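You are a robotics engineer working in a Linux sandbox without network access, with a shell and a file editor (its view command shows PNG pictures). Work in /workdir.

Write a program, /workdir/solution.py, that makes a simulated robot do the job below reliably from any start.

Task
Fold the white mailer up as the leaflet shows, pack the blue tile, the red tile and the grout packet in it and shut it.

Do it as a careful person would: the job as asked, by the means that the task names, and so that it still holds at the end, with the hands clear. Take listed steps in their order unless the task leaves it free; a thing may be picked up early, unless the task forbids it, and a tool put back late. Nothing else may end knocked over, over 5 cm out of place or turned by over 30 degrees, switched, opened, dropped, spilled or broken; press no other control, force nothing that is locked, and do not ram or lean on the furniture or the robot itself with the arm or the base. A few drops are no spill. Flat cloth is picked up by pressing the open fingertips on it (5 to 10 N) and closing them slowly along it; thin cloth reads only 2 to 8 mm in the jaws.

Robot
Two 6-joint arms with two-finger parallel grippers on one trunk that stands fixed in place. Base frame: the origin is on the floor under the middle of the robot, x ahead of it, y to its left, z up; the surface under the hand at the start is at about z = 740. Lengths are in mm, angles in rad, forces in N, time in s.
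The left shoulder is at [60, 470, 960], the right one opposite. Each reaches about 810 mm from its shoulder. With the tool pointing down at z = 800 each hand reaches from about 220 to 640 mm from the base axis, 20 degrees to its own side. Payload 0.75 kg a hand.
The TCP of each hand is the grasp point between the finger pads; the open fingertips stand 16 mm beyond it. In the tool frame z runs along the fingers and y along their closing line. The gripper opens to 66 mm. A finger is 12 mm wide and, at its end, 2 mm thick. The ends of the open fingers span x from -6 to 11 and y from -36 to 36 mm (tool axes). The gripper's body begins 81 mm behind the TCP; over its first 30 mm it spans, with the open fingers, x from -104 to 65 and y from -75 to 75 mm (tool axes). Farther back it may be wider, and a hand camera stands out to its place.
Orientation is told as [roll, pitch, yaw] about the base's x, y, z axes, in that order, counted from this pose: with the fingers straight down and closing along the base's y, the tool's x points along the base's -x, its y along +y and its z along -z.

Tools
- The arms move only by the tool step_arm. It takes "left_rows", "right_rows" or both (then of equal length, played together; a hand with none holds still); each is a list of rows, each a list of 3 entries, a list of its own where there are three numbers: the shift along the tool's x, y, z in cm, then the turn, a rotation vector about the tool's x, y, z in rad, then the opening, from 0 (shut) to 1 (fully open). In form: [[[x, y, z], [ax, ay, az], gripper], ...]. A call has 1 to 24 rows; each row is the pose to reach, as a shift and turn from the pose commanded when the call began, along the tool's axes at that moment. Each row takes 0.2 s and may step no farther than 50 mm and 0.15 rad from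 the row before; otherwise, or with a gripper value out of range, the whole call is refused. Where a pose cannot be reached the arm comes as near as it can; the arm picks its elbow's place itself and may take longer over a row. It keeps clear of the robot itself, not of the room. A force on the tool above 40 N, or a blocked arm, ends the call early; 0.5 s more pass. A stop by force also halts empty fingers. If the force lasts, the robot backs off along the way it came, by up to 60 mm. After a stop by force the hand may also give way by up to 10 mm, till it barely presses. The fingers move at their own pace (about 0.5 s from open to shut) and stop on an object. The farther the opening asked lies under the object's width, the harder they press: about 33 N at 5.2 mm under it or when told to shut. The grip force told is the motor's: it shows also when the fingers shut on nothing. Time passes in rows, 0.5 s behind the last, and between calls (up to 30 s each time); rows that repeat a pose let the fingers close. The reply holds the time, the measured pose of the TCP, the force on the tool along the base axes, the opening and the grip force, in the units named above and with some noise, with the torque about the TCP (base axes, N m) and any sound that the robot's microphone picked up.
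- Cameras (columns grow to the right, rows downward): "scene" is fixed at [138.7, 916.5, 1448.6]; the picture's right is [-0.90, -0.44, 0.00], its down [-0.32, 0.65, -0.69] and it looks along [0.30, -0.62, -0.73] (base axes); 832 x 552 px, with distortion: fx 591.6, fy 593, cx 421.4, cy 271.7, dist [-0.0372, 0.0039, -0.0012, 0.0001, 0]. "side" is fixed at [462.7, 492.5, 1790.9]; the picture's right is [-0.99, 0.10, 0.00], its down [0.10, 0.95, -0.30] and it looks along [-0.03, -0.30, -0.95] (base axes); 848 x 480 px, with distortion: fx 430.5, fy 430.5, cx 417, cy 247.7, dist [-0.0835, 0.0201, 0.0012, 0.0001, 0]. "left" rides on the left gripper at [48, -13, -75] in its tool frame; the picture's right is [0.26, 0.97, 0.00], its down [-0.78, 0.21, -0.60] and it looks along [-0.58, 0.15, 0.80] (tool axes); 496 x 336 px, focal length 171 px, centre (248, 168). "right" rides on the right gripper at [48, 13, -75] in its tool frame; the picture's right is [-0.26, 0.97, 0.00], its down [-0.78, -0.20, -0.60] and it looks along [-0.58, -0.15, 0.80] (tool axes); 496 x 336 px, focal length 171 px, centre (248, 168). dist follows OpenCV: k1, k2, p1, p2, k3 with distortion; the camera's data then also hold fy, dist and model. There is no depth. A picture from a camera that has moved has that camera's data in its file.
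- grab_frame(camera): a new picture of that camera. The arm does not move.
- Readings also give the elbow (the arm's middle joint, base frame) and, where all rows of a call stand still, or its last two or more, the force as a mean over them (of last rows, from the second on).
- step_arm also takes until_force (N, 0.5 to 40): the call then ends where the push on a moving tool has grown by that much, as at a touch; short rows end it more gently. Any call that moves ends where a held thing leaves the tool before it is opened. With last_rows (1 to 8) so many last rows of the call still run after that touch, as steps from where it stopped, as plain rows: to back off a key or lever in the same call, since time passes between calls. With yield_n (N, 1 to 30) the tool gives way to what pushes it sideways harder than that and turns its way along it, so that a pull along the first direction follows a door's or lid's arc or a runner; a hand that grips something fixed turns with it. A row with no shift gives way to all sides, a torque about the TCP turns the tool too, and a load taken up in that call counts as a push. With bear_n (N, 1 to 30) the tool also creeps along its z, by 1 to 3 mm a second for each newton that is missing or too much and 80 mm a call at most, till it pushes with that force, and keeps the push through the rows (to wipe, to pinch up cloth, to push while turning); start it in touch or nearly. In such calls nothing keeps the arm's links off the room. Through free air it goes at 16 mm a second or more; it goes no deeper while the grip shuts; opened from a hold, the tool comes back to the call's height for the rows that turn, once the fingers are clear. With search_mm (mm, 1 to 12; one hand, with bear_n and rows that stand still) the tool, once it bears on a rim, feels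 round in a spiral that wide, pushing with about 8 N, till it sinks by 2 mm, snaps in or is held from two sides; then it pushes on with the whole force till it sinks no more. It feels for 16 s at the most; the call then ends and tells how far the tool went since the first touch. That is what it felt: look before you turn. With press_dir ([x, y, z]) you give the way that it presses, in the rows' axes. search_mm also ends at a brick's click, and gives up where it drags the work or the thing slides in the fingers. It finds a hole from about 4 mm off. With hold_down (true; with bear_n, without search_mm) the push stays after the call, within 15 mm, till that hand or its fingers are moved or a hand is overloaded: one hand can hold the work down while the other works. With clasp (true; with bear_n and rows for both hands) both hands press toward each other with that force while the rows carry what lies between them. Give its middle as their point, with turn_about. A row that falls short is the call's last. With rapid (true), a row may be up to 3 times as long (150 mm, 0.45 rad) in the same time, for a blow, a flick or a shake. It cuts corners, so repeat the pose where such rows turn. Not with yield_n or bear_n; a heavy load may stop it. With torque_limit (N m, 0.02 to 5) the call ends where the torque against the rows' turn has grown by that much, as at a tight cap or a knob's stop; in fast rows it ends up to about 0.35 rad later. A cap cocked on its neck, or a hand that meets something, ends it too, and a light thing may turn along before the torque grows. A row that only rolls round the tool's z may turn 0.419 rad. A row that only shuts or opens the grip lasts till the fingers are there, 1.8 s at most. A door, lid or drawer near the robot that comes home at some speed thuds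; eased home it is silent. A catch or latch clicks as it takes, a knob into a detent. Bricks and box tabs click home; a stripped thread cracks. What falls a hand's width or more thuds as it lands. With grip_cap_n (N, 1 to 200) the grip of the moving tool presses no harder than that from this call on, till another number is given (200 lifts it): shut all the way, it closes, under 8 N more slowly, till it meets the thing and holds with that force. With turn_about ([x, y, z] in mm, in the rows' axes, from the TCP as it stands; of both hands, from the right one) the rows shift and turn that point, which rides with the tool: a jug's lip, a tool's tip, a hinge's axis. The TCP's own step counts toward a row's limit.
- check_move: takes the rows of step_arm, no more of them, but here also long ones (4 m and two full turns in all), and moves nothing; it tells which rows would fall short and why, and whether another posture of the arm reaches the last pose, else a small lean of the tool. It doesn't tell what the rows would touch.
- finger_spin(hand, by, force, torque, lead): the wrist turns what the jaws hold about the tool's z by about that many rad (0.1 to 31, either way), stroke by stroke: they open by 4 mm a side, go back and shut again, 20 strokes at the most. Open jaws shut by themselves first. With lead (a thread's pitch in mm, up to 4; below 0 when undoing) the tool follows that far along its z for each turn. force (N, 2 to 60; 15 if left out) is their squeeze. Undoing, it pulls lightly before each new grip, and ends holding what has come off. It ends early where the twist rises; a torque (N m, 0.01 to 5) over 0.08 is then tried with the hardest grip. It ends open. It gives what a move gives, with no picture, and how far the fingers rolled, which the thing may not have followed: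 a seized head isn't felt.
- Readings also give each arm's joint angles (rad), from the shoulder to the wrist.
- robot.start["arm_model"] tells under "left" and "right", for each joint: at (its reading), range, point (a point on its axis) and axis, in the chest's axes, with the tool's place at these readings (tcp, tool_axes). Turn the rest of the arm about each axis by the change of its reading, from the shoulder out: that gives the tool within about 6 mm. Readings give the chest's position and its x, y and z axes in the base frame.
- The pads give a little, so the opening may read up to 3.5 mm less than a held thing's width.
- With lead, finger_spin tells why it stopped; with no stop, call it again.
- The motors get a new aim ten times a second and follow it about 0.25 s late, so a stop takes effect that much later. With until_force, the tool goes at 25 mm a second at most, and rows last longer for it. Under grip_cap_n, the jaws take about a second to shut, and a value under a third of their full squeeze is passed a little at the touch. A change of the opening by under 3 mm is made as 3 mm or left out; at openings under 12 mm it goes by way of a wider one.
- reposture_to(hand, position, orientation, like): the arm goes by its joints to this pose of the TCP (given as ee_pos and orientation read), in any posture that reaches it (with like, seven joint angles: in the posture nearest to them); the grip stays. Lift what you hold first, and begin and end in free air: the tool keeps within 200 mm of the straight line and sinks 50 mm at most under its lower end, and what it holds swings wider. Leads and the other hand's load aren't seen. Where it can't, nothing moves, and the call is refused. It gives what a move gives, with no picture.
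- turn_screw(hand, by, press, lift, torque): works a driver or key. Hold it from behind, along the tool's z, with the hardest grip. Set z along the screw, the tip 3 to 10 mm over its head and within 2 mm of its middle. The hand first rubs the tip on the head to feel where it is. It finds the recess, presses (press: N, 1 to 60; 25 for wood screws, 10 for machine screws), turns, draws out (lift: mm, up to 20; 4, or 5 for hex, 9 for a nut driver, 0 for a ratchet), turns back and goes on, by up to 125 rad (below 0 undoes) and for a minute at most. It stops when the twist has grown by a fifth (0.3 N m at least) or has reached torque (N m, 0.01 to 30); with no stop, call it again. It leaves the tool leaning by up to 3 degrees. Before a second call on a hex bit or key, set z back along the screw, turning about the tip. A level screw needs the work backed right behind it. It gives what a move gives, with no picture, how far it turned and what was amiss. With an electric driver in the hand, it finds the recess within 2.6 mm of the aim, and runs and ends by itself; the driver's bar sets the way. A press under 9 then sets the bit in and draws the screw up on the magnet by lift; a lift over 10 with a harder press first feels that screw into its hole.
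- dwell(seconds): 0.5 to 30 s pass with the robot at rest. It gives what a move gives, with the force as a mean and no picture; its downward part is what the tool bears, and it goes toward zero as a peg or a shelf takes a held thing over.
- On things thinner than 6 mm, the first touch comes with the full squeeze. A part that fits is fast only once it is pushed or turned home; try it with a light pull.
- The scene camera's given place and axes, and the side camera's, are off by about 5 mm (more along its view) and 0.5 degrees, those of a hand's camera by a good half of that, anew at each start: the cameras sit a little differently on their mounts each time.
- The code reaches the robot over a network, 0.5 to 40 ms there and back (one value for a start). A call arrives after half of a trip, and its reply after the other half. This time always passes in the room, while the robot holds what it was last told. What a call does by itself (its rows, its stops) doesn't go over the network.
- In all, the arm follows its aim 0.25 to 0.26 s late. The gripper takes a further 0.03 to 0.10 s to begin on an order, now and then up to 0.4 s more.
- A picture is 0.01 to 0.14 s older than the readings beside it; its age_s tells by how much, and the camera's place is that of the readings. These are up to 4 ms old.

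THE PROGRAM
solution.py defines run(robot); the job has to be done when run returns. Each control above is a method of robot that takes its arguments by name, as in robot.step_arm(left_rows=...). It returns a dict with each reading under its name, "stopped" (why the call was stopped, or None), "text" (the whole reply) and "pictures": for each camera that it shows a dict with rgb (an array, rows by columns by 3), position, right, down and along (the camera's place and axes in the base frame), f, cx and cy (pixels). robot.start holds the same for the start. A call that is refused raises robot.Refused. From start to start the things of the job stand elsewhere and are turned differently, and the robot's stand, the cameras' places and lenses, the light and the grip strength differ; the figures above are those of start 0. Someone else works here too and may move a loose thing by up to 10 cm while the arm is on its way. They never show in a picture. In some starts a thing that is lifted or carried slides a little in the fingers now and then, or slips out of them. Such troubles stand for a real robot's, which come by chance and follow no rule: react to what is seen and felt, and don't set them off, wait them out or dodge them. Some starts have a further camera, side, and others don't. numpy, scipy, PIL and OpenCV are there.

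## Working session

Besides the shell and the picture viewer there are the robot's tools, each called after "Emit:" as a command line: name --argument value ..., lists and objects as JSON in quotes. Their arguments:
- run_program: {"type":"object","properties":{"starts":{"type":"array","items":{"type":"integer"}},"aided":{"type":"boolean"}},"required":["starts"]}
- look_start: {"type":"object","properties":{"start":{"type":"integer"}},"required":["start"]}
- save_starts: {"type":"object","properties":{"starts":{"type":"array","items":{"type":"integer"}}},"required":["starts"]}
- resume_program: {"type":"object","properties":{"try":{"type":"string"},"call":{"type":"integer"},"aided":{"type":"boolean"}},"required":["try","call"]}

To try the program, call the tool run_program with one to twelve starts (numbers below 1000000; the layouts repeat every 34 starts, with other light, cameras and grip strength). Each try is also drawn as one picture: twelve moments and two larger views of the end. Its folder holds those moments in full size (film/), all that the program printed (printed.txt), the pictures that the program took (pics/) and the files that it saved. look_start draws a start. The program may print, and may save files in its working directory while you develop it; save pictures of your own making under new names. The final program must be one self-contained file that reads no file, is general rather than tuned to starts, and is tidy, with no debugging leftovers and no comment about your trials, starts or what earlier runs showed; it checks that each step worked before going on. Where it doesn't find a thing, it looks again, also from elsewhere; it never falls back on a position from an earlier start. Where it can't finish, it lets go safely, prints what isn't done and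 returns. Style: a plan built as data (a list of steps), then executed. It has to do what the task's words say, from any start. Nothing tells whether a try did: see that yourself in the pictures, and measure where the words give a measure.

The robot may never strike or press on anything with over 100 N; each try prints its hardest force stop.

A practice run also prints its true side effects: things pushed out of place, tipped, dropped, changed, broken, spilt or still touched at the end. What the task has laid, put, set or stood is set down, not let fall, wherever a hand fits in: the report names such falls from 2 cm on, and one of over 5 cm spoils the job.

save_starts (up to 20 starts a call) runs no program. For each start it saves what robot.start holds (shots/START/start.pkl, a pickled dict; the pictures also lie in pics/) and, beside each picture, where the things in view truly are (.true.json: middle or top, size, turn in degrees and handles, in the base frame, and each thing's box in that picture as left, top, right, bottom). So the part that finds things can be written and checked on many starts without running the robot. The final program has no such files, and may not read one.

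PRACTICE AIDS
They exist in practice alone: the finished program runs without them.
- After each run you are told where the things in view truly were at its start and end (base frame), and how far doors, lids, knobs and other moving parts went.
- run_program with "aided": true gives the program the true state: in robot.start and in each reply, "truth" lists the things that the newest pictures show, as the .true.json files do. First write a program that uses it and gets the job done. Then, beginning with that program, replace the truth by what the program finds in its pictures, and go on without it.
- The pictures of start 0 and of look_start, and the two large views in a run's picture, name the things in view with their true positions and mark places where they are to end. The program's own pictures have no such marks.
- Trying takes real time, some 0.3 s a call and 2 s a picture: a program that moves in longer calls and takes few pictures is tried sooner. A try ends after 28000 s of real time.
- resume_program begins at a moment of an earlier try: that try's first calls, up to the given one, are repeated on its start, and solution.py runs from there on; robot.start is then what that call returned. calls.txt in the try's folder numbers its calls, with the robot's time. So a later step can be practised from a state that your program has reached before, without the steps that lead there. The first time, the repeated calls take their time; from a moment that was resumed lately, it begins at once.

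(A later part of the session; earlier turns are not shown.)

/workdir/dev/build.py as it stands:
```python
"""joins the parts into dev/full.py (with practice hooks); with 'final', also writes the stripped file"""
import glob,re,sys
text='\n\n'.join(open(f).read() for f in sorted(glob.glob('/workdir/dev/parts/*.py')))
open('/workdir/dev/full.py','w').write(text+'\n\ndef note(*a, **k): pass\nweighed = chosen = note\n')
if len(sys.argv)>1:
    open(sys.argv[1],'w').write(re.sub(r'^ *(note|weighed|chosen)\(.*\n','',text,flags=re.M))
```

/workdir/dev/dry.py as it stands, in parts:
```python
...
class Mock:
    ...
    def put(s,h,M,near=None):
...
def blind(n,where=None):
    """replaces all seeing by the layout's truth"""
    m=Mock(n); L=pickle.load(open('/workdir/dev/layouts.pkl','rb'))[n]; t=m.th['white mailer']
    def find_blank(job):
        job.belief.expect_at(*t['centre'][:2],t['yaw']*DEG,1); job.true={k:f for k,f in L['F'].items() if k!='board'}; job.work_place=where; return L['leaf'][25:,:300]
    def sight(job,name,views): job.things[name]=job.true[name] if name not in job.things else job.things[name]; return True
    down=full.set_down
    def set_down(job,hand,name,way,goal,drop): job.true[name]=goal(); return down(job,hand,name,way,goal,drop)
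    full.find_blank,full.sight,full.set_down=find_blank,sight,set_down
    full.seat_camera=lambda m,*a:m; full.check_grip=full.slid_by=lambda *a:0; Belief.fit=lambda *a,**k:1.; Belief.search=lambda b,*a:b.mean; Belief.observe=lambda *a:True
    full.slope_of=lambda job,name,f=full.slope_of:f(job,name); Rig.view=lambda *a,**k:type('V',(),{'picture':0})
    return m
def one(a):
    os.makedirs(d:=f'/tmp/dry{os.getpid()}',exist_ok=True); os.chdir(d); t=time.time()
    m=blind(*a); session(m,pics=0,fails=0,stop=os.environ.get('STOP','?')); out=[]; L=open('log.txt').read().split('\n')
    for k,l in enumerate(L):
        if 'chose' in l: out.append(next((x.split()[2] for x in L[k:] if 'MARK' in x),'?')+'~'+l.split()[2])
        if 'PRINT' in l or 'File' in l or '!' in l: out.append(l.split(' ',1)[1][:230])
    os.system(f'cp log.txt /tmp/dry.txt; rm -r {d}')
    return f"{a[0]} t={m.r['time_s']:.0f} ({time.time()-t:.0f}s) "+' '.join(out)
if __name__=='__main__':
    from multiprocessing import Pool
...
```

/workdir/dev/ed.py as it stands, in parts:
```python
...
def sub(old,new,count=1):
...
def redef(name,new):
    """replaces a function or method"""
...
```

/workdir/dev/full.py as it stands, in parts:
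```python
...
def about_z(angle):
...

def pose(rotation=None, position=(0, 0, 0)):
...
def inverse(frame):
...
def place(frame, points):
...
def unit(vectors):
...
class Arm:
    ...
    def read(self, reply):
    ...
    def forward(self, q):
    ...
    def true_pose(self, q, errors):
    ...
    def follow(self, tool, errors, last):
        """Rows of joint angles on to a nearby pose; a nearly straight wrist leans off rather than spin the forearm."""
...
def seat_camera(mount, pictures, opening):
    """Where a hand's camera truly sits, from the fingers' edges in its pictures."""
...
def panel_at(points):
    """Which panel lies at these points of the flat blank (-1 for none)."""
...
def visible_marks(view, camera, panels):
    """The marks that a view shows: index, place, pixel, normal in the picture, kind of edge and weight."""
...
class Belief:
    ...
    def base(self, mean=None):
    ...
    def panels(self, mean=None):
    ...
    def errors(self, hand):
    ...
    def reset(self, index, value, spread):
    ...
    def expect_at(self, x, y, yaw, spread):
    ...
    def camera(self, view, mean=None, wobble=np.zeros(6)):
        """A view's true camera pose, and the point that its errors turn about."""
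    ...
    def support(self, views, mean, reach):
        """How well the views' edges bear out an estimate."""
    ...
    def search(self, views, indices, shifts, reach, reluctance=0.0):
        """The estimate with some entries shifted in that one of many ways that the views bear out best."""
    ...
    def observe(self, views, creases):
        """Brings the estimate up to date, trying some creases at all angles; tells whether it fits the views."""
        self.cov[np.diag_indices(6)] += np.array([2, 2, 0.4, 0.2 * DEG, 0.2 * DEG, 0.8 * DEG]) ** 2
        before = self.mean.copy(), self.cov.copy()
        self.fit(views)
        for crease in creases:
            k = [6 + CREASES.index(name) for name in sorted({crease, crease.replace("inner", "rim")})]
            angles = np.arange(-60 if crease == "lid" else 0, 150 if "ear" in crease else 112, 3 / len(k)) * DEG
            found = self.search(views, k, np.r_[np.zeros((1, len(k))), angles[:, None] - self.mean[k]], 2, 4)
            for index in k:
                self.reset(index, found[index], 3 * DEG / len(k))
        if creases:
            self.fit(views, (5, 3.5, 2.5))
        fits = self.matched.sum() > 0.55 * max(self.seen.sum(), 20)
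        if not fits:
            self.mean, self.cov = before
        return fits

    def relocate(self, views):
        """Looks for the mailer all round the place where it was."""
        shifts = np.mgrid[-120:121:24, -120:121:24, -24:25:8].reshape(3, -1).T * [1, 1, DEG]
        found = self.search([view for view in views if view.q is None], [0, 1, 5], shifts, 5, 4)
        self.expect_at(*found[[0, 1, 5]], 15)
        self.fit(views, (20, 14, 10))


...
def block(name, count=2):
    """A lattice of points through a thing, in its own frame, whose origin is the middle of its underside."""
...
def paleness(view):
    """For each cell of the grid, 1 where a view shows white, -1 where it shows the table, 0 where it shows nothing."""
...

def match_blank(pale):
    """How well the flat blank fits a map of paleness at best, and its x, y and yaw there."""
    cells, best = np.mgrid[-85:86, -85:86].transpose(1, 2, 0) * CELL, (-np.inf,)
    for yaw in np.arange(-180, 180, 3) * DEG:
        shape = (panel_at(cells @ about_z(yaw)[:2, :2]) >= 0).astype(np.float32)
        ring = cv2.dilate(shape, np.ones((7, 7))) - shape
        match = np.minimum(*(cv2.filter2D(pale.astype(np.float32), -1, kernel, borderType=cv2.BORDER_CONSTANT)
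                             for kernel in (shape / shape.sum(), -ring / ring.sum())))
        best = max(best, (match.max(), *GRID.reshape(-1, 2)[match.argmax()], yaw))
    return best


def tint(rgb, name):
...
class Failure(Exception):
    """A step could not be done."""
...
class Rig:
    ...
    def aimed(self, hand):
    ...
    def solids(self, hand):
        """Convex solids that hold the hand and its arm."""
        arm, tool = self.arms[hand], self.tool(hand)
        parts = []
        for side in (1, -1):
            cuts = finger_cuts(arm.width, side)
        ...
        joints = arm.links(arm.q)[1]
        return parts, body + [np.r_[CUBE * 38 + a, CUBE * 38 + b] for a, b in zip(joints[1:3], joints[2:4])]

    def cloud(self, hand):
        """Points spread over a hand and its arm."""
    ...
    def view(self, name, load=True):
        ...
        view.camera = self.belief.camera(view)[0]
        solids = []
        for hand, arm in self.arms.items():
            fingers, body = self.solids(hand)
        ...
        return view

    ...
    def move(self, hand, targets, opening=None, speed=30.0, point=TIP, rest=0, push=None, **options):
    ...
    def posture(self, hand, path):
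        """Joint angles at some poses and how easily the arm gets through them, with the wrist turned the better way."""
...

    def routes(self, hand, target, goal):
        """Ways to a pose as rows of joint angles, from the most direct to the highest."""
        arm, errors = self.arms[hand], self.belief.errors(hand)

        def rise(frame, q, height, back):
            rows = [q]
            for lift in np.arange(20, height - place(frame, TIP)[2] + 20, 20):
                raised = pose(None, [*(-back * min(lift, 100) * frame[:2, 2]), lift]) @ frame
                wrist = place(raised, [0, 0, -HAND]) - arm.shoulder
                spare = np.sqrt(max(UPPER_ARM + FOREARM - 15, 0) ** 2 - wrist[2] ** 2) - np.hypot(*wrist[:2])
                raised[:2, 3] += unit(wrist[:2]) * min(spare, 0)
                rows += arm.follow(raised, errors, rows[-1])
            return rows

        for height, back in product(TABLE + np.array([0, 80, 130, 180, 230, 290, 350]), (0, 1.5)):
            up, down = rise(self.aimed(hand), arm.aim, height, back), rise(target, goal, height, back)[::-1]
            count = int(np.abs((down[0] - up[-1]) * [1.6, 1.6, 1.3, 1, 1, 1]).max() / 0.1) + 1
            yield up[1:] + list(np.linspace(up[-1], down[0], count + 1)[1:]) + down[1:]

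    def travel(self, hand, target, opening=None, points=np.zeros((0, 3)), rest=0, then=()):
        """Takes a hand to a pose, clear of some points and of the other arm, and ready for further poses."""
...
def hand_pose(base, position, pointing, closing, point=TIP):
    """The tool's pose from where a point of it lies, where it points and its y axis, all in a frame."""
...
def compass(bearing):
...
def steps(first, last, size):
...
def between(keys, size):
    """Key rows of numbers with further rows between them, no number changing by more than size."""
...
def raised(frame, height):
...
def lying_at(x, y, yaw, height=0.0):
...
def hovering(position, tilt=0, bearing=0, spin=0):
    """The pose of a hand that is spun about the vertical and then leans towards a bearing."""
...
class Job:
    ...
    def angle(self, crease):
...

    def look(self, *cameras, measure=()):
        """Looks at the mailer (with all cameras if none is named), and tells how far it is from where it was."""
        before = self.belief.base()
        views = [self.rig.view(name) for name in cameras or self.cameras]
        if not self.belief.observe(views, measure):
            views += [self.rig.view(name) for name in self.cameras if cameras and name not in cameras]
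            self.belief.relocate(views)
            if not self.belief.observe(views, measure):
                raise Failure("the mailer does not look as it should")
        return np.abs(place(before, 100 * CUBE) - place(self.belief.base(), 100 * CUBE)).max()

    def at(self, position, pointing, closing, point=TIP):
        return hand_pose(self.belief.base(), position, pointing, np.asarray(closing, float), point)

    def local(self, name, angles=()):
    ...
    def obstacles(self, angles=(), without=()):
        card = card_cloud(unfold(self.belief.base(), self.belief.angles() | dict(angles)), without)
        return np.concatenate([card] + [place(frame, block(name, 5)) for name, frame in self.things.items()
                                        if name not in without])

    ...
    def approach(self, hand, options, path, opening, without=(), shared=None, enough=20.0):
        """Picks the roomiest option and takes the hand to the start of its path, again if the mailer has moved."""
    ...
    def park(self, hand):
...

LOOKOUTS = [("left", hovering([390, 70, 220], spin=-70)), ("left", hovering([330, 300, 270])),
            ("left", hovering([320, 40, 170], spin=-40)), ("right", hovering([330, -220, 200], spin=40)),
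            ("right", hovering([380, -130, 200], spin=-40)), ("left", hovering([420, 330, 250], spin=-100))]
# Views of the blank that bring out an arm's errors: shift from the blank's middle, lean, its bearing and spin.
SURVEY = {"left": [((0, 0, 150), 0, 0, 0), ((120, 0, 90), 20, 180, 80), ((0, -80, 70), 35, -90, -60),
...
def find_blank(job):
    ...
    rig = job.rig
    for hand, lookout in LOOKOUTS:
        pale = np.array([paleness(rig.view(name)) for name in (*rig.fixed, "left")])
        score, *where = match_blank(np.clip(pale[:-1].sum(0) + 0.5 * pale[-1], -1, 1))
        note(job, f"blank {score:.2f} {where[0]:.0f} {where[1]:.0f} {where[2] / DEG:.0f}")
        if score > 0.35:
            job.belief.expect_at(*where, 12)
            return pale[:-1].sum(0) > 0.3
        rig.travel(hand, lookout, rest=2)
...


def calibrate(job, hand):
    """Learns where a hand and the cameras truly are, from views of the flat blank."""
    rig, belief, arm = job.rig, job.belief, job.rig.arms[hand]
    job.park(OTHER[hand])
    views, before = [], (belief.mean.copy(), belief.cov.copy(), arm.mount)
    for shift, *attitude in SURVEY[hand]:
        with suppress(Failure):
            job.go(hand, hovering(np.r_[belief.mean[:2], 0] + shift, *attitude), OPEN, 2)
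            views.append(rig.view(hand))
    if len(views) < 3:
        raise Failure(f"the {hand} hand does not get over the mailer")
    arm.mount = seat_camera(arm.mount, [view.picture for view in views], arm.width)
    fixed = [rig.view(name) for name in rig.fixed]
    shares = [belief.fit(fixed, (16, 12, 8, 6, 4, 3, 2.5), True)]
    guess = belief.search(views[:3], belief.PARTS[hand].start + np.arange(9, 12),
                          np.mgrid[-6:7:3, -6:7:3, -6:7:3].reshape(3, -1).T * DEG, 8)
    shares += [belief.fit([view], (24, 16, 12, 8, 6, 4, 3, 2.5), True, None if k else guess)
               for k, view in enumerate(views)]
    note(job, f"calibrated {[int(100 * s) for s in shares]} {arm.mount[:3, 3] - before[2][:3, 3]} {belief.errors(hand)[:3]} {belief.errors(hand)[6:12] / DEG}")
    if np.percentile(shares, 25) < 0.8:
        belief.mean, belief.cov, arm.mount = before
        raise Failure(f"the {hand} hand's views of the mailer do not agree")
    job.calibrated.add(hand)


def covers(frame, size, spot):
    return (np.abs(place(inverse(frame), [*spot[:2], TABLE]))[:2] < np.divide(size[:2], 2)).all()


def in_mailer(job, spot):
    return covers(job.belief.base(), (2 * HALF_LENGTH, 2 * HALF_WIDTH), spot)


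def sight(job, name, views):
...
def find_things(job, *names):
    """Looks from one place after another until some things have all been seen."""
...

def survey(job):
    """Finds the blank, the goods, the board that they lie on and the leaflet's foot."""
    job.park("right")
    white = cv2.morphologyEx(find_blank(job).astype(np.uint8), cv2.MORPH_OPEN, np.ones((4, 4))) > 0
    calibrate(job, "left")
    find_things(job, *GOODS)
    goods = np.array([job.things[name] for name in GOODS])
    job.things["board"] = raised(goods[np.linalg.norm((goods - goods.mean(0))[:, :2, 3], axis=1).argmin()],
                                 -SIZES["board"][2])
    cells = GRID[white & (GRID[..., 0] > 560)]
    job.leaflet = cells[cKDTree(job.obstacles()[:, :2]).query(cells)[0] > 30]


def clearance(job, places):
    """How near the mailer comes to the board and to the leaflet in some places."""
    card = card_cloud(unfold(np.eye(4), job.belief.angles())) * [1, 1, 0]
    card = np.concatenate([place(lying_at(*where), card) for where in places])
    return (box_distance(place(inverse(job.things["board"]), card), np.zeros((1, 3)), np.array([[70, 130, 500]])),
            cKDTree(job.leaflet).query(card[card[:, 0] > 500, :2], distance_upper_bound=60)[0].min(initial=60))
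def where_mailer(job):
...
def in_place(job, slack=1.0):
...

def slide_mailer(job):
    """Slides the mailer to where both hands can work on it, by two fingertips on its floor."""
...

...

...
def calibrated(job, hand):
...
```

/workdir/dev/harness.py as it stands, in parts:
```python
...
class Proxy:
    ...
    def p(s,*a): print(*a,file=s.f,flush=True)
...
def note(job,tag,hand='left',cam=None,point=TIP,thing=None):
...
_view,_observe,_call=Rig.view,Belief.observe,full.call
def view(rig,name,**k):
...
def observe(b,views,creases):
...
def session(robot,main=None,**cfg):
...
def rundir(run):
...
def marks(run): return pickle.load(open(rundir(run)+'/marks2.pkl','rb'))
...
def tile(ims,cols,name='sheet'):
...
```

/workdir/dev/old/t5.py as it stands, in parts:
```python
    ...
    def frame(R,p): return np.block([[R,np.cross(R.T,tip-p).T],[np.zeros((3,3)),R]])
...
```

```bash
cd /workdir/dev; python3 - <<'EOF'
from ed import *
redef('slide_mailer','''
def turned_to(where, yaw):
    """Places of the mailer as it turns about the middle of its left back ear's crease."""
    pivot = place(lying_at(*where), PIVOT)
    return np.array([(*(pivot - about_z(angle) @ PIVOT)[:2], angle) for angle in steps(where[2], yaw, 3 * DEG)])


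def drag_mailer(job, spot, bearing, push, places):
    """Presses both fingertips on a spot of the mailer, and takes it through the places that a function gives."""
    rig, height = job.rig, 45 if job.angle("front") < 45 else 90

    def tool(closing, where, lift=0.0):
        return hand_pose(lying_at(*where), spot + (CARD + lift) * W, -W, compass(closing))

    way = job.approach("left", (bearing, bearing + 180), lambda way: [(tool(way, where_mailer(job), height), {})] + [
        (tool(way, where), {}) for where in places(where_mailer(job))[[0, -1]]], OPEN, NAMES, enough=10)
    path = [tool(way, where) for where in places(where_mailer(job))]
    rig.move("left", path[0], speed=12)
    rig.move("left", path[:1] + path, speed=10, push=-push * W, rest=1)
    note(job, "slid")
    rig.move("left", [raised(rig.tool("left"), lift) for lift in (4, height + 30)], rest=2)
    job.belief.expect_at(*places(where_mailer(job))[-1], 10)
    job.look("left", *rig.fixed)


def slide_mailer(job):
    """Turns the mailer where there is room for that, and slides it to where both hands can work on it."""
    if job.work_place is None:
        job.work_place = max(WORK_PLACES, key=lambda where: min(*clearance(job, [where]), 16))
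    goal = job.work_place

    def room_via(spot):
        turning = turned_to((*spot, here[2]), goal[2])
        return min(*clearance(job, np.r_[between([here, turning[0]], 20), turning, between([turning[-1], goal], 20)]),
                   min(*clearance(job, [here, goal]), 10) - 3)

    job.park("right")
    for _ in range(9):
        here, spot = where_mailer(job), goal[:2]
        if in_place(job):
            return
        if abs(here[2] - goal[2]) >= TOLERANCE[2]:
            spots = sorted(product(range(320, 441, 30), range(240, 451, 35)), key=lambda xy: np.hypot(*(xy - here[:2])))
            spot = max([here[:2]] + spots, key=room_via)
        note(job, f"route {here * [1, 1, 1 / DEG]} via {np.array(spot)} to {goal * np.array([1, 1, 1 / DEG])}")
        if abs(here[2] - goal[2]) >= TOLERANCE[2] and np.hypot(*(spot - here[:2])) < 12:
            drag_mailer(job, PIVOT, 90, 12, lambda where: turned_to(where, goal[2]))
        else:
            beyond = spot + 4 * unit(spot - here[:2])
            drag_mailer(job, 15 * V, 180, 6, lambda where: between([where, (*beyond, where[2])], 20))
''')
sub('''

def find_blank(job):''','''TOLERANCE = np.array([5, 5, 1.5 * DEG])
PIVOT = np.array([-90, 95, 0])


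def find_blank(job):''')
EOF
cat > redo.py <<'EOF'
"""goes on blind from a mark of a run: redo.py RUN:START CALL"""
from dry import *
def diagnose():
    travel=Rig.travel
    def told(self,hand,target,opening=None,points=np.zeros((0,3)),rest=0,then=()):
        try: return travel(self,hand,target,opening,points,rest,then)
        except Failure:
            arm=self.arms[hand]; o=arm.opening if opening is None else opening; Bi=inverse(self.belief.base()); P=np.r_[points,self.cloud(OTHER[hand])]; goal=self.posture(hand,[target,*then])[0]
            def tell(tag,q):
                g=[self.gap(hand,q,o,p[None]) for p in P[::2]]; p=P[::2][np.argmin(g)]; T=arm.true_pose(q,self.belief.errors(hand))
                print(tag,q,'tip',place(Bi@T,TIP).round(),'gap %.0f none %.0f'%(min(g),self.gap(hand,q,o,P[:0])),'box',place(Bi,p).round(),'tool',place(inverse(T),p).round())
            tell('from',arm.aim)
            if goal is not None:
                tell('to',goal[0])
                for rows in list(self.routes(hand,target,goal[0]))[::3]: k=np.argmin([self.gap(hand,q,o,P) for q in rows]); tell(f' {k}/{len(rows)}',rows[k])
            raise
    Rig.travel=told
if __name__=='__main__':
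    d=rundir(sys.argv[1]); n=int(d.rsplit('start',1)[1]); M=marks(sys.argv[1]); k=max(k for k in M if k<=int(sys.argv[2])); name,ij,t,blob,th=M[k]; job=pickle.loads(blob); job.true=dict(job.things); print(k,name)
    m=blind(n%34); m.A=copy.deepcopy(job.rig.arms); diagnose()
    for h,a in job.rig.arms.items(): m.put(h,a.forward(a.q),a.q); m.C[h]=a.command
    m.r['time_s']=t; m.start=dict(m.r); os.makedirs('/tmp/dry',exist_ok=True); os.chdir('/tmp/dry')
    def resumed(robot): job.rig.robot=harness.H; return job,ij
    harness.resumed=resumed; session(m,pics=0,fails=int(os.environ.get('FAILS',0)),choices=1,stop=os.environ.get('STOP','?')); os.system('grep -E "chose|MARK|PRINT|File|END" log.txt | tail -%s | cut -c1-200'%os.environ.get('N',6))
EOF
cat > ../last <<'EOF'
#!/bin/bash
# last [RUN] : tails of the logs;  N lines, G grep pattern, S start
r=${1:-$(ls /workdir/runs | tail -1 | cut -c1-3)}; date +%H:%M
for d in /workdir/runs/$(printf %03d $((10#$r)))_start${S:-*}; do echo "== ${d##*/}"; grep -E "${G:-.}" $d/log.txt | grep -vE "${X:-^$}" | tail -${N:-12} | sed -E 's/  +/ /g; s/\[ /[/g; s/ \| *$//' | cut -c1-${C:-170}; done
EOF
python3 redo.py 59:32 999; cd ..; G="blank|calib|sight|LOST" ./last; S=32 N=40 ./last
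```

```text
0 chose 15 (-88, -1)
0 PRINT Could not crease the right front ear: the left hand finds no clear way @travel:983 < told:6 < go:1147 < approach:1141 < tip_flap:1388 < fold_ear:1435 
123 pin_blank
from [-0.7  0.7  1.3  0.2  1.2 -0.7] tip [ 99. 100.  82.] gap 29 none 60 box [109. 109.  56.] tool [ -6. -15.  39.]
to [-1.   0.4  2.   0.1  0.7 -0.9] tip [121. -88.  46.] gap 19 none 29 box [208. -28. 132.] tool [-57. -85. -73.]
 5/10 [-0.9  0.5  1.7  0.1  0.9 -0.8] tip [128. -10.  59.] gap -8 none 60 box [199.  12. 155.] tool [-21. -62. -87.]
 4/12 [-0.9  0.5  1.7  0.2  1.  -0.8] tip [127.   8.  86.] gap -17 none 60 box [199.  25. 191.] tool [-15. -60. -96.]
 20/22 [-1.   0.3  2.   0.1  0.8 -0.9] tip [121. -88.  66.] gap 18 none 49 box [199. -27. 191.] tool [ -58.  -75. -111.]
 29/30 [-1.   0.4  2.   0.1  0.7 -0.9] tip [121. -88.  46.] gap 19 none 29 box [208. -28. 132.] tool [-57. -85. -73.]
 38/40 [-1.   0.3  2.   0.1  0.8 -0.9] tip [121. -88.  66.] gap 18 none 49 box [199. -27. 191.] tool [ -58.  -75. -111.]
Could not crease the right front ear: the left hand finds no clear way
18:17
== 059_start0
6 blank 0.59 344 356 -60 | x=350 y=358 yaw=-59
26 calibrated [98, 99, 100, 100, 100, 90, 96, 100] [-2.5 2.8 2.6] [-0.5 -0.6 -0.3] [-0.1 -0.1 -0.3 0.5 0. 1.6]
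30 sight 0.94 blue 376 1 749 35 | err 1 -3 0 yaw 1 tilt 0
30 sight 0.67 red 422 -70 749 34 | err 1 -2 0 yaw 0 tilt 0
30 sight 0.88 grou 465 -140 749 21 | err -1 0 0 yaw -8 tilt 0
38 LOST lsi 37/769 d~-3,-13
39 LOST lsir 51/482 d~-110,-120
== 059_start1
6 blank 0.60 388 320 -90 | x=390 y=321 yaw=-90
26 calibrated [100, 100, 100, 100, 100, 100, 99, 99] [-2.2 0. 0.7] [-4.3 0.8 -0.3] [0.5 -0.2 -0.1 -1.7 -2. -1. ]
30 sight 0.96 blue 463 4 749 54 | err 4 -1 0 yaw 1 tilt 0
30 sight 0.81 red 531 -46 749 -127 | err 6 2 0 yaw 0 tilt 0
30 sight 0.97 grou 593 -101 749 46 | err 2 0 0 yaw -2 tilt 0
== 059_start21
6 blank 0.63 340 212 -126 | x=341 y=223 yaw=-127
25 calibrated [88, 100, 87, 100, 100, 93, 91, 100] [-0.8 -0.7 0.8] [-2.3 -3.3 -2.2] [-0.9 0. -0.5 3.7 -1.2 -1.2]
29 sight 0.99 blue 504 -249 749 -14 | err 2 -3 0 yaw -0 tilt 0
29 sight 0.77 red 527 -167 749 -14 | err 2 -3 0 yaw -0 tilt 0
29 sight 0.99 grou 548 -85 749 -19 | err 0 -2 0 yaw -0 tilt 0
37 LOST lsi 29/759 d~1,19
46 LOST lsi 43/774 d~-15,8
47 LOST lsir 137/778 d~-18,-122
== 059_start32
6 blank 0.67 372 340 -96 | x=385 y=296 yaw=-96
26 calibrated [99, 100, 100, 100, 100, 98, 84, 100] [0.2 -0. -1.4] [1. 6.5 -0. ] [0.4 -0.1 0.2 -2.5 1.8 -0.2]
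30 sight 0.79 blue 342 -26 749 19 | err -6 3 0 yaw 1 tilt 0
30 sight 0.25 red 353 -101 749 1 | err -19 10 0 yaw -17 tilt 0
30 sight 0.74 grou 384 -195 749 17 | err -11 -3 0 yaw 4 tilt 0
34 sight 0.70 red 364 -109 749 18 | err -8 2 0 yaw -0 tilt 0
66 calibrated [100, 99, 96, 97, 95, 99] [7.4 -1.6 -5.5] [-13.2 -0.9 0.2] [-0.4 -0. -0.7 3.1 -2.2 1.2]
66 MARK calibrate right t=106 real 94
72 MARK pin_blank t=118 real 103
89 MARK pin_blank t=145 real 149
106 MARK pin_blank t=171 real 188
123 MARK pin_blank t=199 real 235
18:17
== 059_start32
42 look lsi 766/766
44 look l 124/124
44 route 2 to [355. 290. -96.] [16. 45.3]
46 slid L [1 3 2] miss [4.7 -0.8 0.1] g 66.0 F [1 8 0] | x=365 y=289
50 look lsi 766/766
50 MARK slide_mailer t=74 real 70
66 calibrated [100, 99, 96, 97, 95, 99] [7.4 -1.6 -5.5] [-13.2 -0.9 0.2] [-0.4 -0. -0.7 3.1 -2.2 1.2]
66 MARK calibrate right t=106 real 94
69 look r 208/212
72 pinned R [222 -1 3] miss [-0.1 1. -1.6] g 66.0 F [-1 0 18]
72 MARK pin_blank t=118 real 103
74 look l 151/154
79 felt 739.29 741.06 nipped 739.42 741.09 L [-122 -87 0] miss [0.7 -0.8 -0.9] g 56.1 F [-1 2 17]
81 tipped L [-119 -86 12] miss [0.9 -1.9 -1.3] g 54.7 F [-3 2 8] | lfe=24
83 look l 170/170 lfe:15 | lfe=14
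85 look l 136/137
87 most L [-38 -87 31] miss [0.7 -1. -0. ] g 39.8 F [-2 -4 5] | lfe=145
89 look l 202/204 lfe:74 | lfe=74
89 MARK fold_ear left front t=145 real 149
89 MARK pin_blank t=145 real 149
91 look l 110/110
96 felt 739.32 741.02 nipped 739.51 740.91 L [-121 89 0] miss [0.1 -0.6 -0.9] g 56.8 F [-1 1 13]
98 tipped L [-120 90 13] miss [1.5 -1.6 -1.7] g 53.7 F [-1 5 2] | lbe=24
100 look l 117/117 lbe:14 | lbe=14
102 look l 122/122
104 most L [-39 88 31] miss [2.1 -0.2 -0.6] g 39.8 F [-3 -7 3] | lbe=144
106 look l 166/166 lbe:73 | lbe=73
106 MARK fold_ear left back t=171 real 188
106 MARK pin_blank t=171 real 188
108 look l 136/136
113 felt 739.28 741.70 nipped 739.38 741.39 L [122 88 1] miss [-1.3 0. -0.9] g 55.1 F [-4 -6 7]
115 tipped L [121 87 14] miss [-3.1 0.9 -2.7] g 48.3 F [0 -9 10] | rbe=25 x=361 yaw=-94
117 look l 120/120 rbe:14 | rbe=15
119 look l 158/158
121 most L [38 99 32] miss [-1.5 0.9 -0.8] g 40.1 F [0 0 4] | rbe=144
123 look l 175/176 rbe:74 | rbe=73
123 MARK fold_ear right back t=199 real 235
123 MARK pin_blank t=199 real 235
123 PRINT Could not crease the right front ear: the left hand finds no clear way @travel:983 < go:1147 < approach:1141 < tip_flap:1370 < fold_ear:1417
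123 STOP
```

```bash
cd /workdir/dev; python3 - <<'EOF'
from ed import *
redef('routes','''
    def routes(self, hand, target, goal):
        """Ways to a pose as rows of joint angles, from the most direct to the highest."""
        arm, errors = self.arms[hand], self.belief.errors(hand)

        def rise(frame, q, height, back, aside):
            rows, drift = [q], -back * frame[:2, 2] + [0, -aside * SIDES[hand]]
            for lift in np.arange(20, height - place(frame, TIP)[2] + 20, 20):
                higher = pose(None, [*(min(lift, 100) * drift), lift]) @ frame
                wrist = place(higher, [0, 0, -HAND]) - arm.shoulder
                spare = np.sqrt(max((UPPER_ARM + FOREARM - 15) ** 2 - wrist[2] ** 2, 0)) - np.hypot(*wrist[:2])
                higher[:2, 3] += unit(wrist[:2]) * min(spare, 0)
                rows += arm.follow(higher, errors, rows[-1])
            return rows

        for height, drift in product(TABLE + np.array([0, 80, 130, 180, 230, 290, 350]), ((0, 0), (1.5, 0), (0, 1))):
            up, down = rise(self.aimed(hand), arm.aim, height, *drift), rise(target, goal, height, *drift)[::-1]
            count = int(np.abs((down[0] - up[-1]) * [1.6, 1.6, 1.3, 1, 1, 1]).max() / 0.1) + 1
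            yield up[1:] + list(np.linspace(up[-1], down[0], count + 1)[1:]) + down[1:]
''')
redef('relocate','''
    def relocate(self, views, radius):
        """Looks for the mailer all round the place where it was."""
        for size, count, reach in ((20, radius // 20, 6), (7, 2, 3)):
            shifts = (np.mgrid[(slice(-count, count + 1),) * 3].reshape(3, -1).T * size * [1, 1, DEG / 3.5])
            found = self.search([view for view in views if view.q is None], [0, 1, 5],
                                shifts[np.linalg.norm(shifts * [1, 1, 3 / DEG], axis=1) <= 1.1 * radius], reach)
            self.expect_at(*found[[0, 1, 5]], 40)
''')
sub('''        before = self.mean.copy(), self.cov.copy()
        self.fit(views)
''','''        self.fit(views)
''')
sub('''        fits = self.matched.sum() > 0.55 * max(self.seen.sum(), 20)
        if not fits:
            self.mean, self.cov = before
        return fits
''','''        return self.matched.sum() > 0.55 * max(self.seen.sum(), 20)
''')
redef('look','''
    def look(self, *cameras, measure=()):
        """Looks at the mailer (with all cameras if none is named), and tells how far it is from where it was."""
        belief, cameras = self.belief, cameras or self.cameras
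        views, mean, cov = [self.rig.view(name) for name in cameras], belief.mean.copy(), belief.cov.copy()
        for radius in (0, 40, 120):
            if radius:
                views += [self.rig.view(name) for name in self.cameras if all(view.name != name for view in views)]
                belief.relocate(views, radius)
            if belief.observe(views, measure):
                return np.abs(place(belief.base(mean), 100 * CUBE) - place(belief.base(), 100 * CUBE)).max()
            belief.mean, belief.cov = mean.copy(), cov.copy()
        raise Failure("the mailer does not look as it should")
''')
sub('''        pale = np.array([paleness(rig.view(name)) for name in (*rig.fixed, "left")])
''','''        views = [rig.view(name) for name in (*rig.fixed, "left")]
        pale = np.array([paleness(view) for view in views])
''')
sub('''            job.belief.expect_at(*where, 12)
''','''            job.belief.expect_at(*where, 40)
            job.belief.relocate(views, 60)
''')
EOF
cat > v_start.py <<'EOF'
from dry import *
def one(n):
    m=Mock(n); rig=Rig(m); t=m.th['white mailer']; out=[]
    for cams in (('scene','side','left'),('scene','left')):
        views=[harness._view(rig,c) for c in cams]; pale=np.array([paleness(v) for v in views]); t0=time.time()
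        s,*w=match_blank(np.clip(pale[:-1].sum(0)+.5*pale[-1],-1,1)); T=np.array([*t['centre'][:2],t['yaw']]); e=np.array(w)*[1,1,1/DEG]-T
        rig.belief.expect_at(*w,40); rig.belief.relocate(views,60); e2=rig.belief.mean[[0,1,5]]*[1,1,1/DEG]-T
        if s<.45 or abs(e).max()>25 or abs(e2).max()>22: out.append('%d%s %.2f %s %s %.0fs'%(n,'s'*len(cams[2:]),s,e.round(),e2.round(),time.time()-t0))
    return out
from multiprocessing import Pool
for o in Pool(2).imap(one,range(34)):
    if o: print(*o)
EOF
python3 v_start.py; N=3 STOP=crease_left python3 redo.py 59:32 999
```

```text
3 0.30 [  6. -15.   2.] [ 33. -28.   9.] 2s
7s 0.27 [ 47. -17. 244.] [ 34.  57. 238.] 3s 7 0.27 [ 51. -25. 247.] [ 31.  49. 239.] 2s
11 0.39 [-1.  3.  0.] [-1.  3.  0.] 2s
14 0.30 [16. 14.  1.] [16. 14. -1.] 2s
17 0.36 [-9. 21. -1.] [-9. 21.  1.] 2s
21 0.35 [ -5. -15.   1.] [ -5. -15.  -1.] 2s
23 0.40 [-6. 20.  0.] [-6. 13.  0.] 2s
26 0.35 [5. 6. 1.] [5. 6. 1.] 2s
32s 0.64 [-13.  40.  -0.] [-13.  40.  -0.] 3s 32 0.67 [-13.  44.  -0.] [-13.  44.  -0.] 2s
27 chose 8 (0, 1)
35 chose 19 (-1, 205, 0, 0, 50)
48 MARK crease_left_side t=303 real 3
123 pin_blank
```

```bash
cd /workdir/dev; cat > /tmp/t.py <<'EOF'
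import sys; sys.path.insert(0,'/workdir/dev')
from dry import *
ims=[]
for n in (32,7,3):
    m=Mock(n); rig=Rig(m); t=m.th['white mailer']; b=rig.belief
    views=[harness._view(rig,c) for c in ('scene','side','left')]; pale=np.array([paleness(v) for v in views])
    b.expect_at(*t['centre'][:2],t['yaw']*DEG,10)
    print(n,[round(b.support(views[:2],b.mean+np.eye(82)[1]*d,6)) for d in range(-60,61,20)],[round(b.support(views[:2],b.mean+np.eye(82)[1]*d,3)) for d in range(-21,50,7)])
    for v in views[:2]:
        im=v.picture['rgb'][:,:,::-1].copy()
        for q in visible_marks(v,v.camera,b.panels())[2]: cv2.circle(im,tuple(q.round().astype(int)),1,(0,0,255),-1)
        ims.append(cv2.resize(im,(400,270)))
    ims.append(cv2.resize(cv2.cvtColor((pale[0][::-1,::-1]*127+128).astype(np.uint8),cv2.COLOR_GRAY2BGR),(400,270)))
tile(ims,3)
EOF
python3 /tmp/t.py
```

```text
32 [-69, -56, -32, 55, 46, 54, 4] [-70, -60, -50, 10, 21, -36, -46, -35, -12, -5, -18]
7 [-66, -52, -20, 60, 87, 55, -2] [-51, -46, -31, -18, -30, -27, 7, 23, 13, -1, -19]
3 [-60, -29, 17, 35, -23, -66, -62] [-16, 1, 21, 14, -29, -65, -69, -70, -71, -72, -71]
```

View /workdir/view/sheet.png

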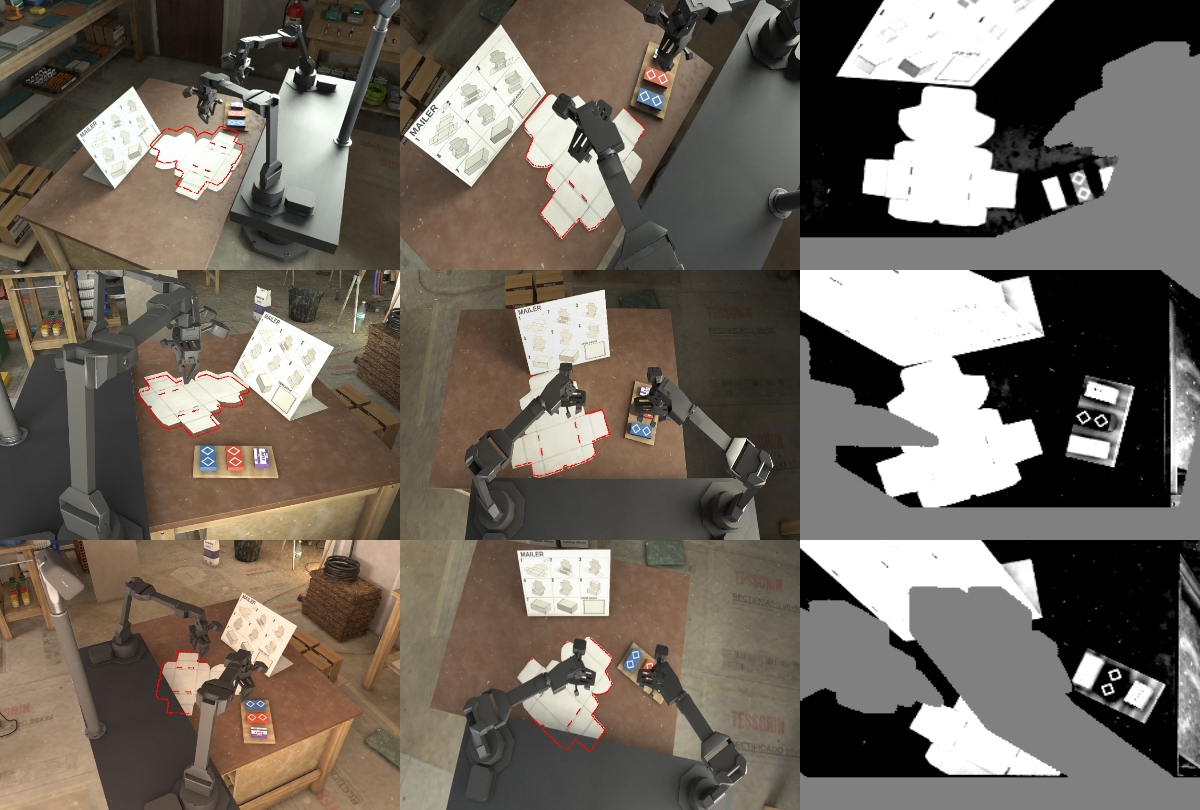

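```bash
cd /workdir/dev; cat > v_start.py <<'EOF'
from dry import *
def one(n):
    m=Mock(n); rig=Rig(m); t=m.th['white mailer']; b=rig.belief
    v=harness._view(rig,'left'); s,*w=match_blank(paleness(v)); T=np.array([*t['centre'][:2],t['yaw']]); e=np.array(w)*[1,1,1/DEG]-T
    b.expect_at(*w,40); q=b.fit([v],(24,16,12,8,6,4,3,2.5),True); e2=b.mean[[0,1,5]]*[1,1,1/DEG]-T
    return '%d %.2f %d q%d %d |'%(n,s,abs(e).max(),100*q,abs(e2).max())
from multiprocessing import Pool
print(*Pool(2).map(one,range(34)))
EOF
python3 v_start.py
```

```text
0 0.43 6 q100 3 | 1 0.37 526 q18 543 | 2 0.48 15 q100 3 | 3 0.33 18 q100 1 | 4 0.32 15 q100 10 | 5 0.22 56 q14 53 | 6 0.43 5 q100 5 | 7 0.32 13 q97 2 | 8 0.58 7 q100 3 | 9 0.34 521 q28 528 | 10 0.34 94 q6 87 | 11 0.40 515 q26 538 | 12 0.41 35 q100 3 | 13 0.54 17 q100 3 | 14 0.35 12 q100 3 | 15 0.40 23 q17 16 | 16 0.44 29 q98 19 | 17 0.26 3 q98 4 | 18 0.41 18 q100 5 | 19 0.37 93 q20 90 | 20 0.53 14 q98 0 | 21 0.41 21 q100 8 | 22 0.32 149 q10 151 | 23 0.37 36 q100 5 | 24 0.28 41 q17 50 | 25 0.38 144 q11 141 | 26 0.59 27 q100 13 | 27 0.41 11 q100 16 | 28 0.40 22 q100 3 | 29 0.45 160 q8 150 | 30 0.41 224 q15 230 | 31 0.40 24 q12 22 | 32 0.19 35 q100 6 | 33 0.26 14 q100 1 |
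```

```bash
cd /workdir/dev; python3 - <<'EOF'
from ed import *
redef('match_blank','''
def match_blank(pale):
    """The x, y and yaw at which the flat blank best fits a map of paleness."""
    cells, best = np.mgrid[-85:86, -85:86].transpose(1, 2, 0) * CELL, (-np.inf,)
    for yaw in np.arange(-180, 180, 3) * DEG:
        shape = (panel_at(cells @ about_z(yaw)[:2, :2]) >= 0).astype(np.float32)
        ring = cv2.dilate(shape, np.ones((9, 9))) - shape
        match = cv2.filter2D(pale.astype(np.float32), -1, shape / shape.sum() - ring / ring.sum(),
                             borderType=cv2.BORDER_CONSTANT) * (GRID[..., 0] < 600)
        best = max(best, (match.max(), *GRID.reshape(-1, 2)[match.argmax()], yaw))
    return best[1:]
''')
redef('relocate','''
    def relocate(self, views, radius):
        """Looks for the mailer all round the place where it was."""
        for size, count, reach in ((20, radius // 20, 6), (7, 2, 3)):
            cells = np.mgrid[(slice(-count, count + 1),) * 3].reshape(3, -1).T
            shifts = cells[np.linalg.norm(cells, axis=1) < count + 0.5] * size * [1, 1, DEG / 3.5]
            self.expect_at(*self.search(views, [0, 1, 5], shifts, reach)[[0, 1, 5]], 40)
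''')
sub("belief.relocate(views, radius)","belief.relocate([view for view in views if view.camera[2, 3] > TABLE + 220], radius)")
redef('find_blank','''
def find_blank(job):
    """Finds the flat blank in the left hand's view, by a hint from any camera."""
    rig, belief = job.rig, job.belief
    mean, cov = belief.mean.copy(), belief.cov.copy()
    for position, *attitude in OVERVIEWS:
        rig.travel("left", hovering(position, *attitude), rest=2)
        views = [rig.view(name) for name in ("left", *rig.fixed)]
        maps = [paleness(view) for view in views]
        for pale in (np.clip(sum(maps), -1, 1), *maps):
            belief.expect_at(*match_blank(pale), 40)
            belief.relocate(views[:1], 60)
            share = belief.fit(views[:1], WIDE_REACHES, True)
            note(job, f"blank {belief.matched.sum()}/{belief.seen.sum()} {where_mailer(job) * [1, 1, 1 / DEG]}")
            if share > 0.8 and belief.matched.sum() > 80:
                return
            belief.mean, belief.cov = mean.copy(), cov.copy()
    raise Failure("the mailer is not to be seen")
''')
redef('calibrate','''
def calibrate(job, hand):
    """Learns where a hand and the fixed cameras truly are, from views of the flat blank."""
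    rig, belief, arm, views = job.rig, job.belief, job.rig.arms[hand], []
    job.park(OTHER[hand])
    for shift, *attitude in SURVEY[hand]:
        with suppress(Failure):
            job.go(hand, hovering(np.r_[belief.mean[:2], 0] + shift, *attitude), OPEN, 2)
            views.append(rig.view(hand))
    if len(views) < 3:
        raise Failure(f"the {hand} hand does not get over the mailer")
    before, first = (belief.mean.copy(), belief.cov.copy(), arm.mount), belief.PARTS[hand].start
    arm.mount = seat_camera(arm.mount, [view.picture for view in views], arm.width)
    guess = belief.search(views[:3], first + np.arange(9, 12), np.mgrid[-2:3, -2:3, -2:3].reshape(3, -1).T * 3 * DEG, 8)
    for index, spread in enumerate(ARM_SPREAD, first):
        belief.reset(index, 0, spread)
    if not job.calibrated:
        belief.expect_at(*where_mailer(job), 60)
    shares = [belief.fit([view], WIDE_REACHES, True, None if k else guess) for k, view in enumerate(views)]
    note(job, f"calibrated {[int(100 * s) for s in shares]} {arm.mount[:3, 3] - before[2][:3, 3]} {belief.errors(hand)[:3]} {belief.errors(hand)[6:12] / DEG}")
    if np.percentile(shares, 25) < 0.8:
        belief.mean, belief.cov, arm.mount = before
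        raise Failure(f"the {hand} hand's views of the mailer do not agree")
    job.calibrated.add(hand)
    job.park(hand)
    for view in map(rig.view, rig.fixed):
        mean, cov = belief.mean.copy(), belief.cov.copy()
        turns = np.mgrid[-3:4, -3:4].reshape(2, -1).T * 0.6 * DEG @ view.camera[:3, :2].T
        guess = belief.search([view], belief.PARTS[view.name].start + np.arange(3, 6), turns, 4)
        if belief.fit([view], learn=True, guess=guess) < 0.7:
            belief.mean, belief.cov = mean, cov
        note(job, f"calibrated {view.name} {belief.matched.sum()}/{belief.seen.sum()}")
''')
redef('survey','''
def survey(job):
    """Finds the blank, the goods, the board that they lie on and the leaflet's foot."""
    job.park("right")
    if "left" not in job.calibrated:
        find_blank(job)
        calibrate(job, "left")
    white = 0
    for position, *attitude in ((380, 430, 230), 0, 0, 10), ((400, 220, 230), 0, 0, -15):
        job.go("left", hovering(position, *attitude), rest=2)
        white = white + paleness(job.rig.view("left"))
    cells = GRID[(cv2.morphologyEx(white, cv2.MORPH_OPEN, np.ones((4, 4))) > 0.3) & (GRID[..., 0] > 560)]
    find_things(job, *GOODS)
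    goods = np.array([job.things[name] for name in GOODS])
    middle = goods[np.linalg.norm((goods - goods.mean(0))[:, :2, 3], axis=1).argmin()]
    job.things["board"] = raised(middle, -SIZES["board"][2])
    job.leaflet = cells[cKDTree(job.obstacles()[:, :2]).query(cells)[0] > 25]
''')
sub('''LOOKOUTS = [("left"''','''# Poses to look from: position over the table, lean, its bearing and spin.
OVERVIEWS = [((320, 300, 260), 15, 180, 0), ((330, 200, 240), 20, 180, -20), ((380, 420, 240), 10, 90, -80),
             ((280, 380, 220), 10, 180, 0)]
LOOKOUTS = [("left"''')
sub('''# Views of the blank that bring out an arm's errors: shift from the blank's middle, lean, its bearing and spin.''','''# Views that bring out an arm's errors, with their positions taken from the blank's middle.''')
sub('''TOLERANCE = np''','''WIDE_REACHES = (24, 16, 12, 8, 6, 4, 3, 2.5)
TOLERANCE = np''')
sub('''        solids = []
        for hand, arm''','''        solids = [CUBE * [25, 100, 30] + [STAND_FRONT - 35, y, STAND_TOP - 40] for y in range(-300, 701, 200)]
        for hand, arm''')
sub('''        return parts, body + [np.r_[CUBE * 38 + a, CUBE * 38 + b] for a, b in zip(joints[1:3], joints[2:4])]''','''        joints[0, 2] = STAND_TOP
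        return parts, body + [np.r_[CUBE * 38 + a, CUBE * 38 + b] for a, b in zip(joints[:3], joints[1:4])]''')
sub('''np.concatenate([card] + [place(frame, block(name, 5)) for name, frame in self.things.items()
                                        if name not in without])''','''np.concatenate([card] + [place(frame, block(name, max(SIZES[name]) // 25 + 2))
                                        for name, frame in self.things.items() if name not in without])''')
EOF
cat > v_start.py <<'EOF'
from dry import *
def one(n):
    m=Mock(n); rig=Rig(m); t=m.th['white mailer']; b=rig.belief; T=np.array([*t['centre'][:2],t['yaw']]); mean,cov=b.mean.copy(),b.cov.copy(); out=''
    views=[harness._view(rig,c) for c in ('left','scene')]; maps=[paleness(v) for v in views]
    for pale in (np.clip(sum(maps),-1,1),*maps):
        b.expect_at(*match_blank(pale),40); b.relocate(views[:1],60); q=b.fit(views[:1],WIDE_REACHES,True); e=abs(b.mean[[0,1,5]]*[1,1,1/DEG]-T).max()
        out+='.' if q<.8 or b.matched.sum()<=80 else '+' if e<25 else 'X'; b.mean,b.cov=mean.copy(),cov.copy()
    return f'{n}{out}'
from multiprocessing import Pool
print(*Pool(2).map(one,range(34)))
EOF
python3 v_start.py
python3 - <<'EOF'
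s=open('dry.py').read()
s=s.replace("; return L['leaf'][25:,:300]","")
s=s.replace("    full.seat_camera=","    full.paleness=lambda v:L['leaf'][25:,:300]*1.\n    full.seat_camera=")
s=s.replace("{'picture':0})","{'picture':0,'name':'scene','camera':np.eye(4)})")
open('dry.py','w').write(s)
EOF
python3 dry.py "(0,21,31,15,25,17)" | grep -v ^Could | cut -c1-250; grep route /tmp/dry.txt
```

```text
0+++ 1+++ 2+++ 3+++ 4+++ 5+++ 6+++ 7+++ 8+++ 9+++ 10+++ 11+++ 12+++ 13+++ 14+++ 15+++ 16+++ 17+++ 18+++ 19+++ 20+++ 21+++ 22+++ 23+++ 24+++ 25+++ 26+++ 27+++ 28+++ 29+++ 30+++ 31+++ 32+++ 33+++
0 t=480 (12s) fold_ear~3 ?~0 PRINT Could not roll in the right side: the left hand has no room to work @roomiest:1131 < approach:1138 < roll_right_side:1823 
21 t=772 (14s) PRINT Could not press the lid shut: it did not come out as it should @ 
31 t=781 (14s) PRINT Could not press the lid shut: it did not come out as it should @ 
15 t=732 (15s) PRINT Could not press the lid shut: it did not come out as it should @ 
25 t=700 (15s) PRINT Could not pack the blue tile: it did not come out as it should @ 
17 t=756 (14s) roll_right_side~2 PRINT Could not press the lid shut: it did not come out as it should @ 
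18 route [381. 207. -56.] via [380 240] to [355. 270. -94.] 
22 route [379.87884349 243.99816472 -56.        ] via [379.87884349 243.99816472] to [355. 270. -94.] 
26 route [307.26338416 288.58097256 -94.        ] via [355 270] to [355. 270. -94.] 
```

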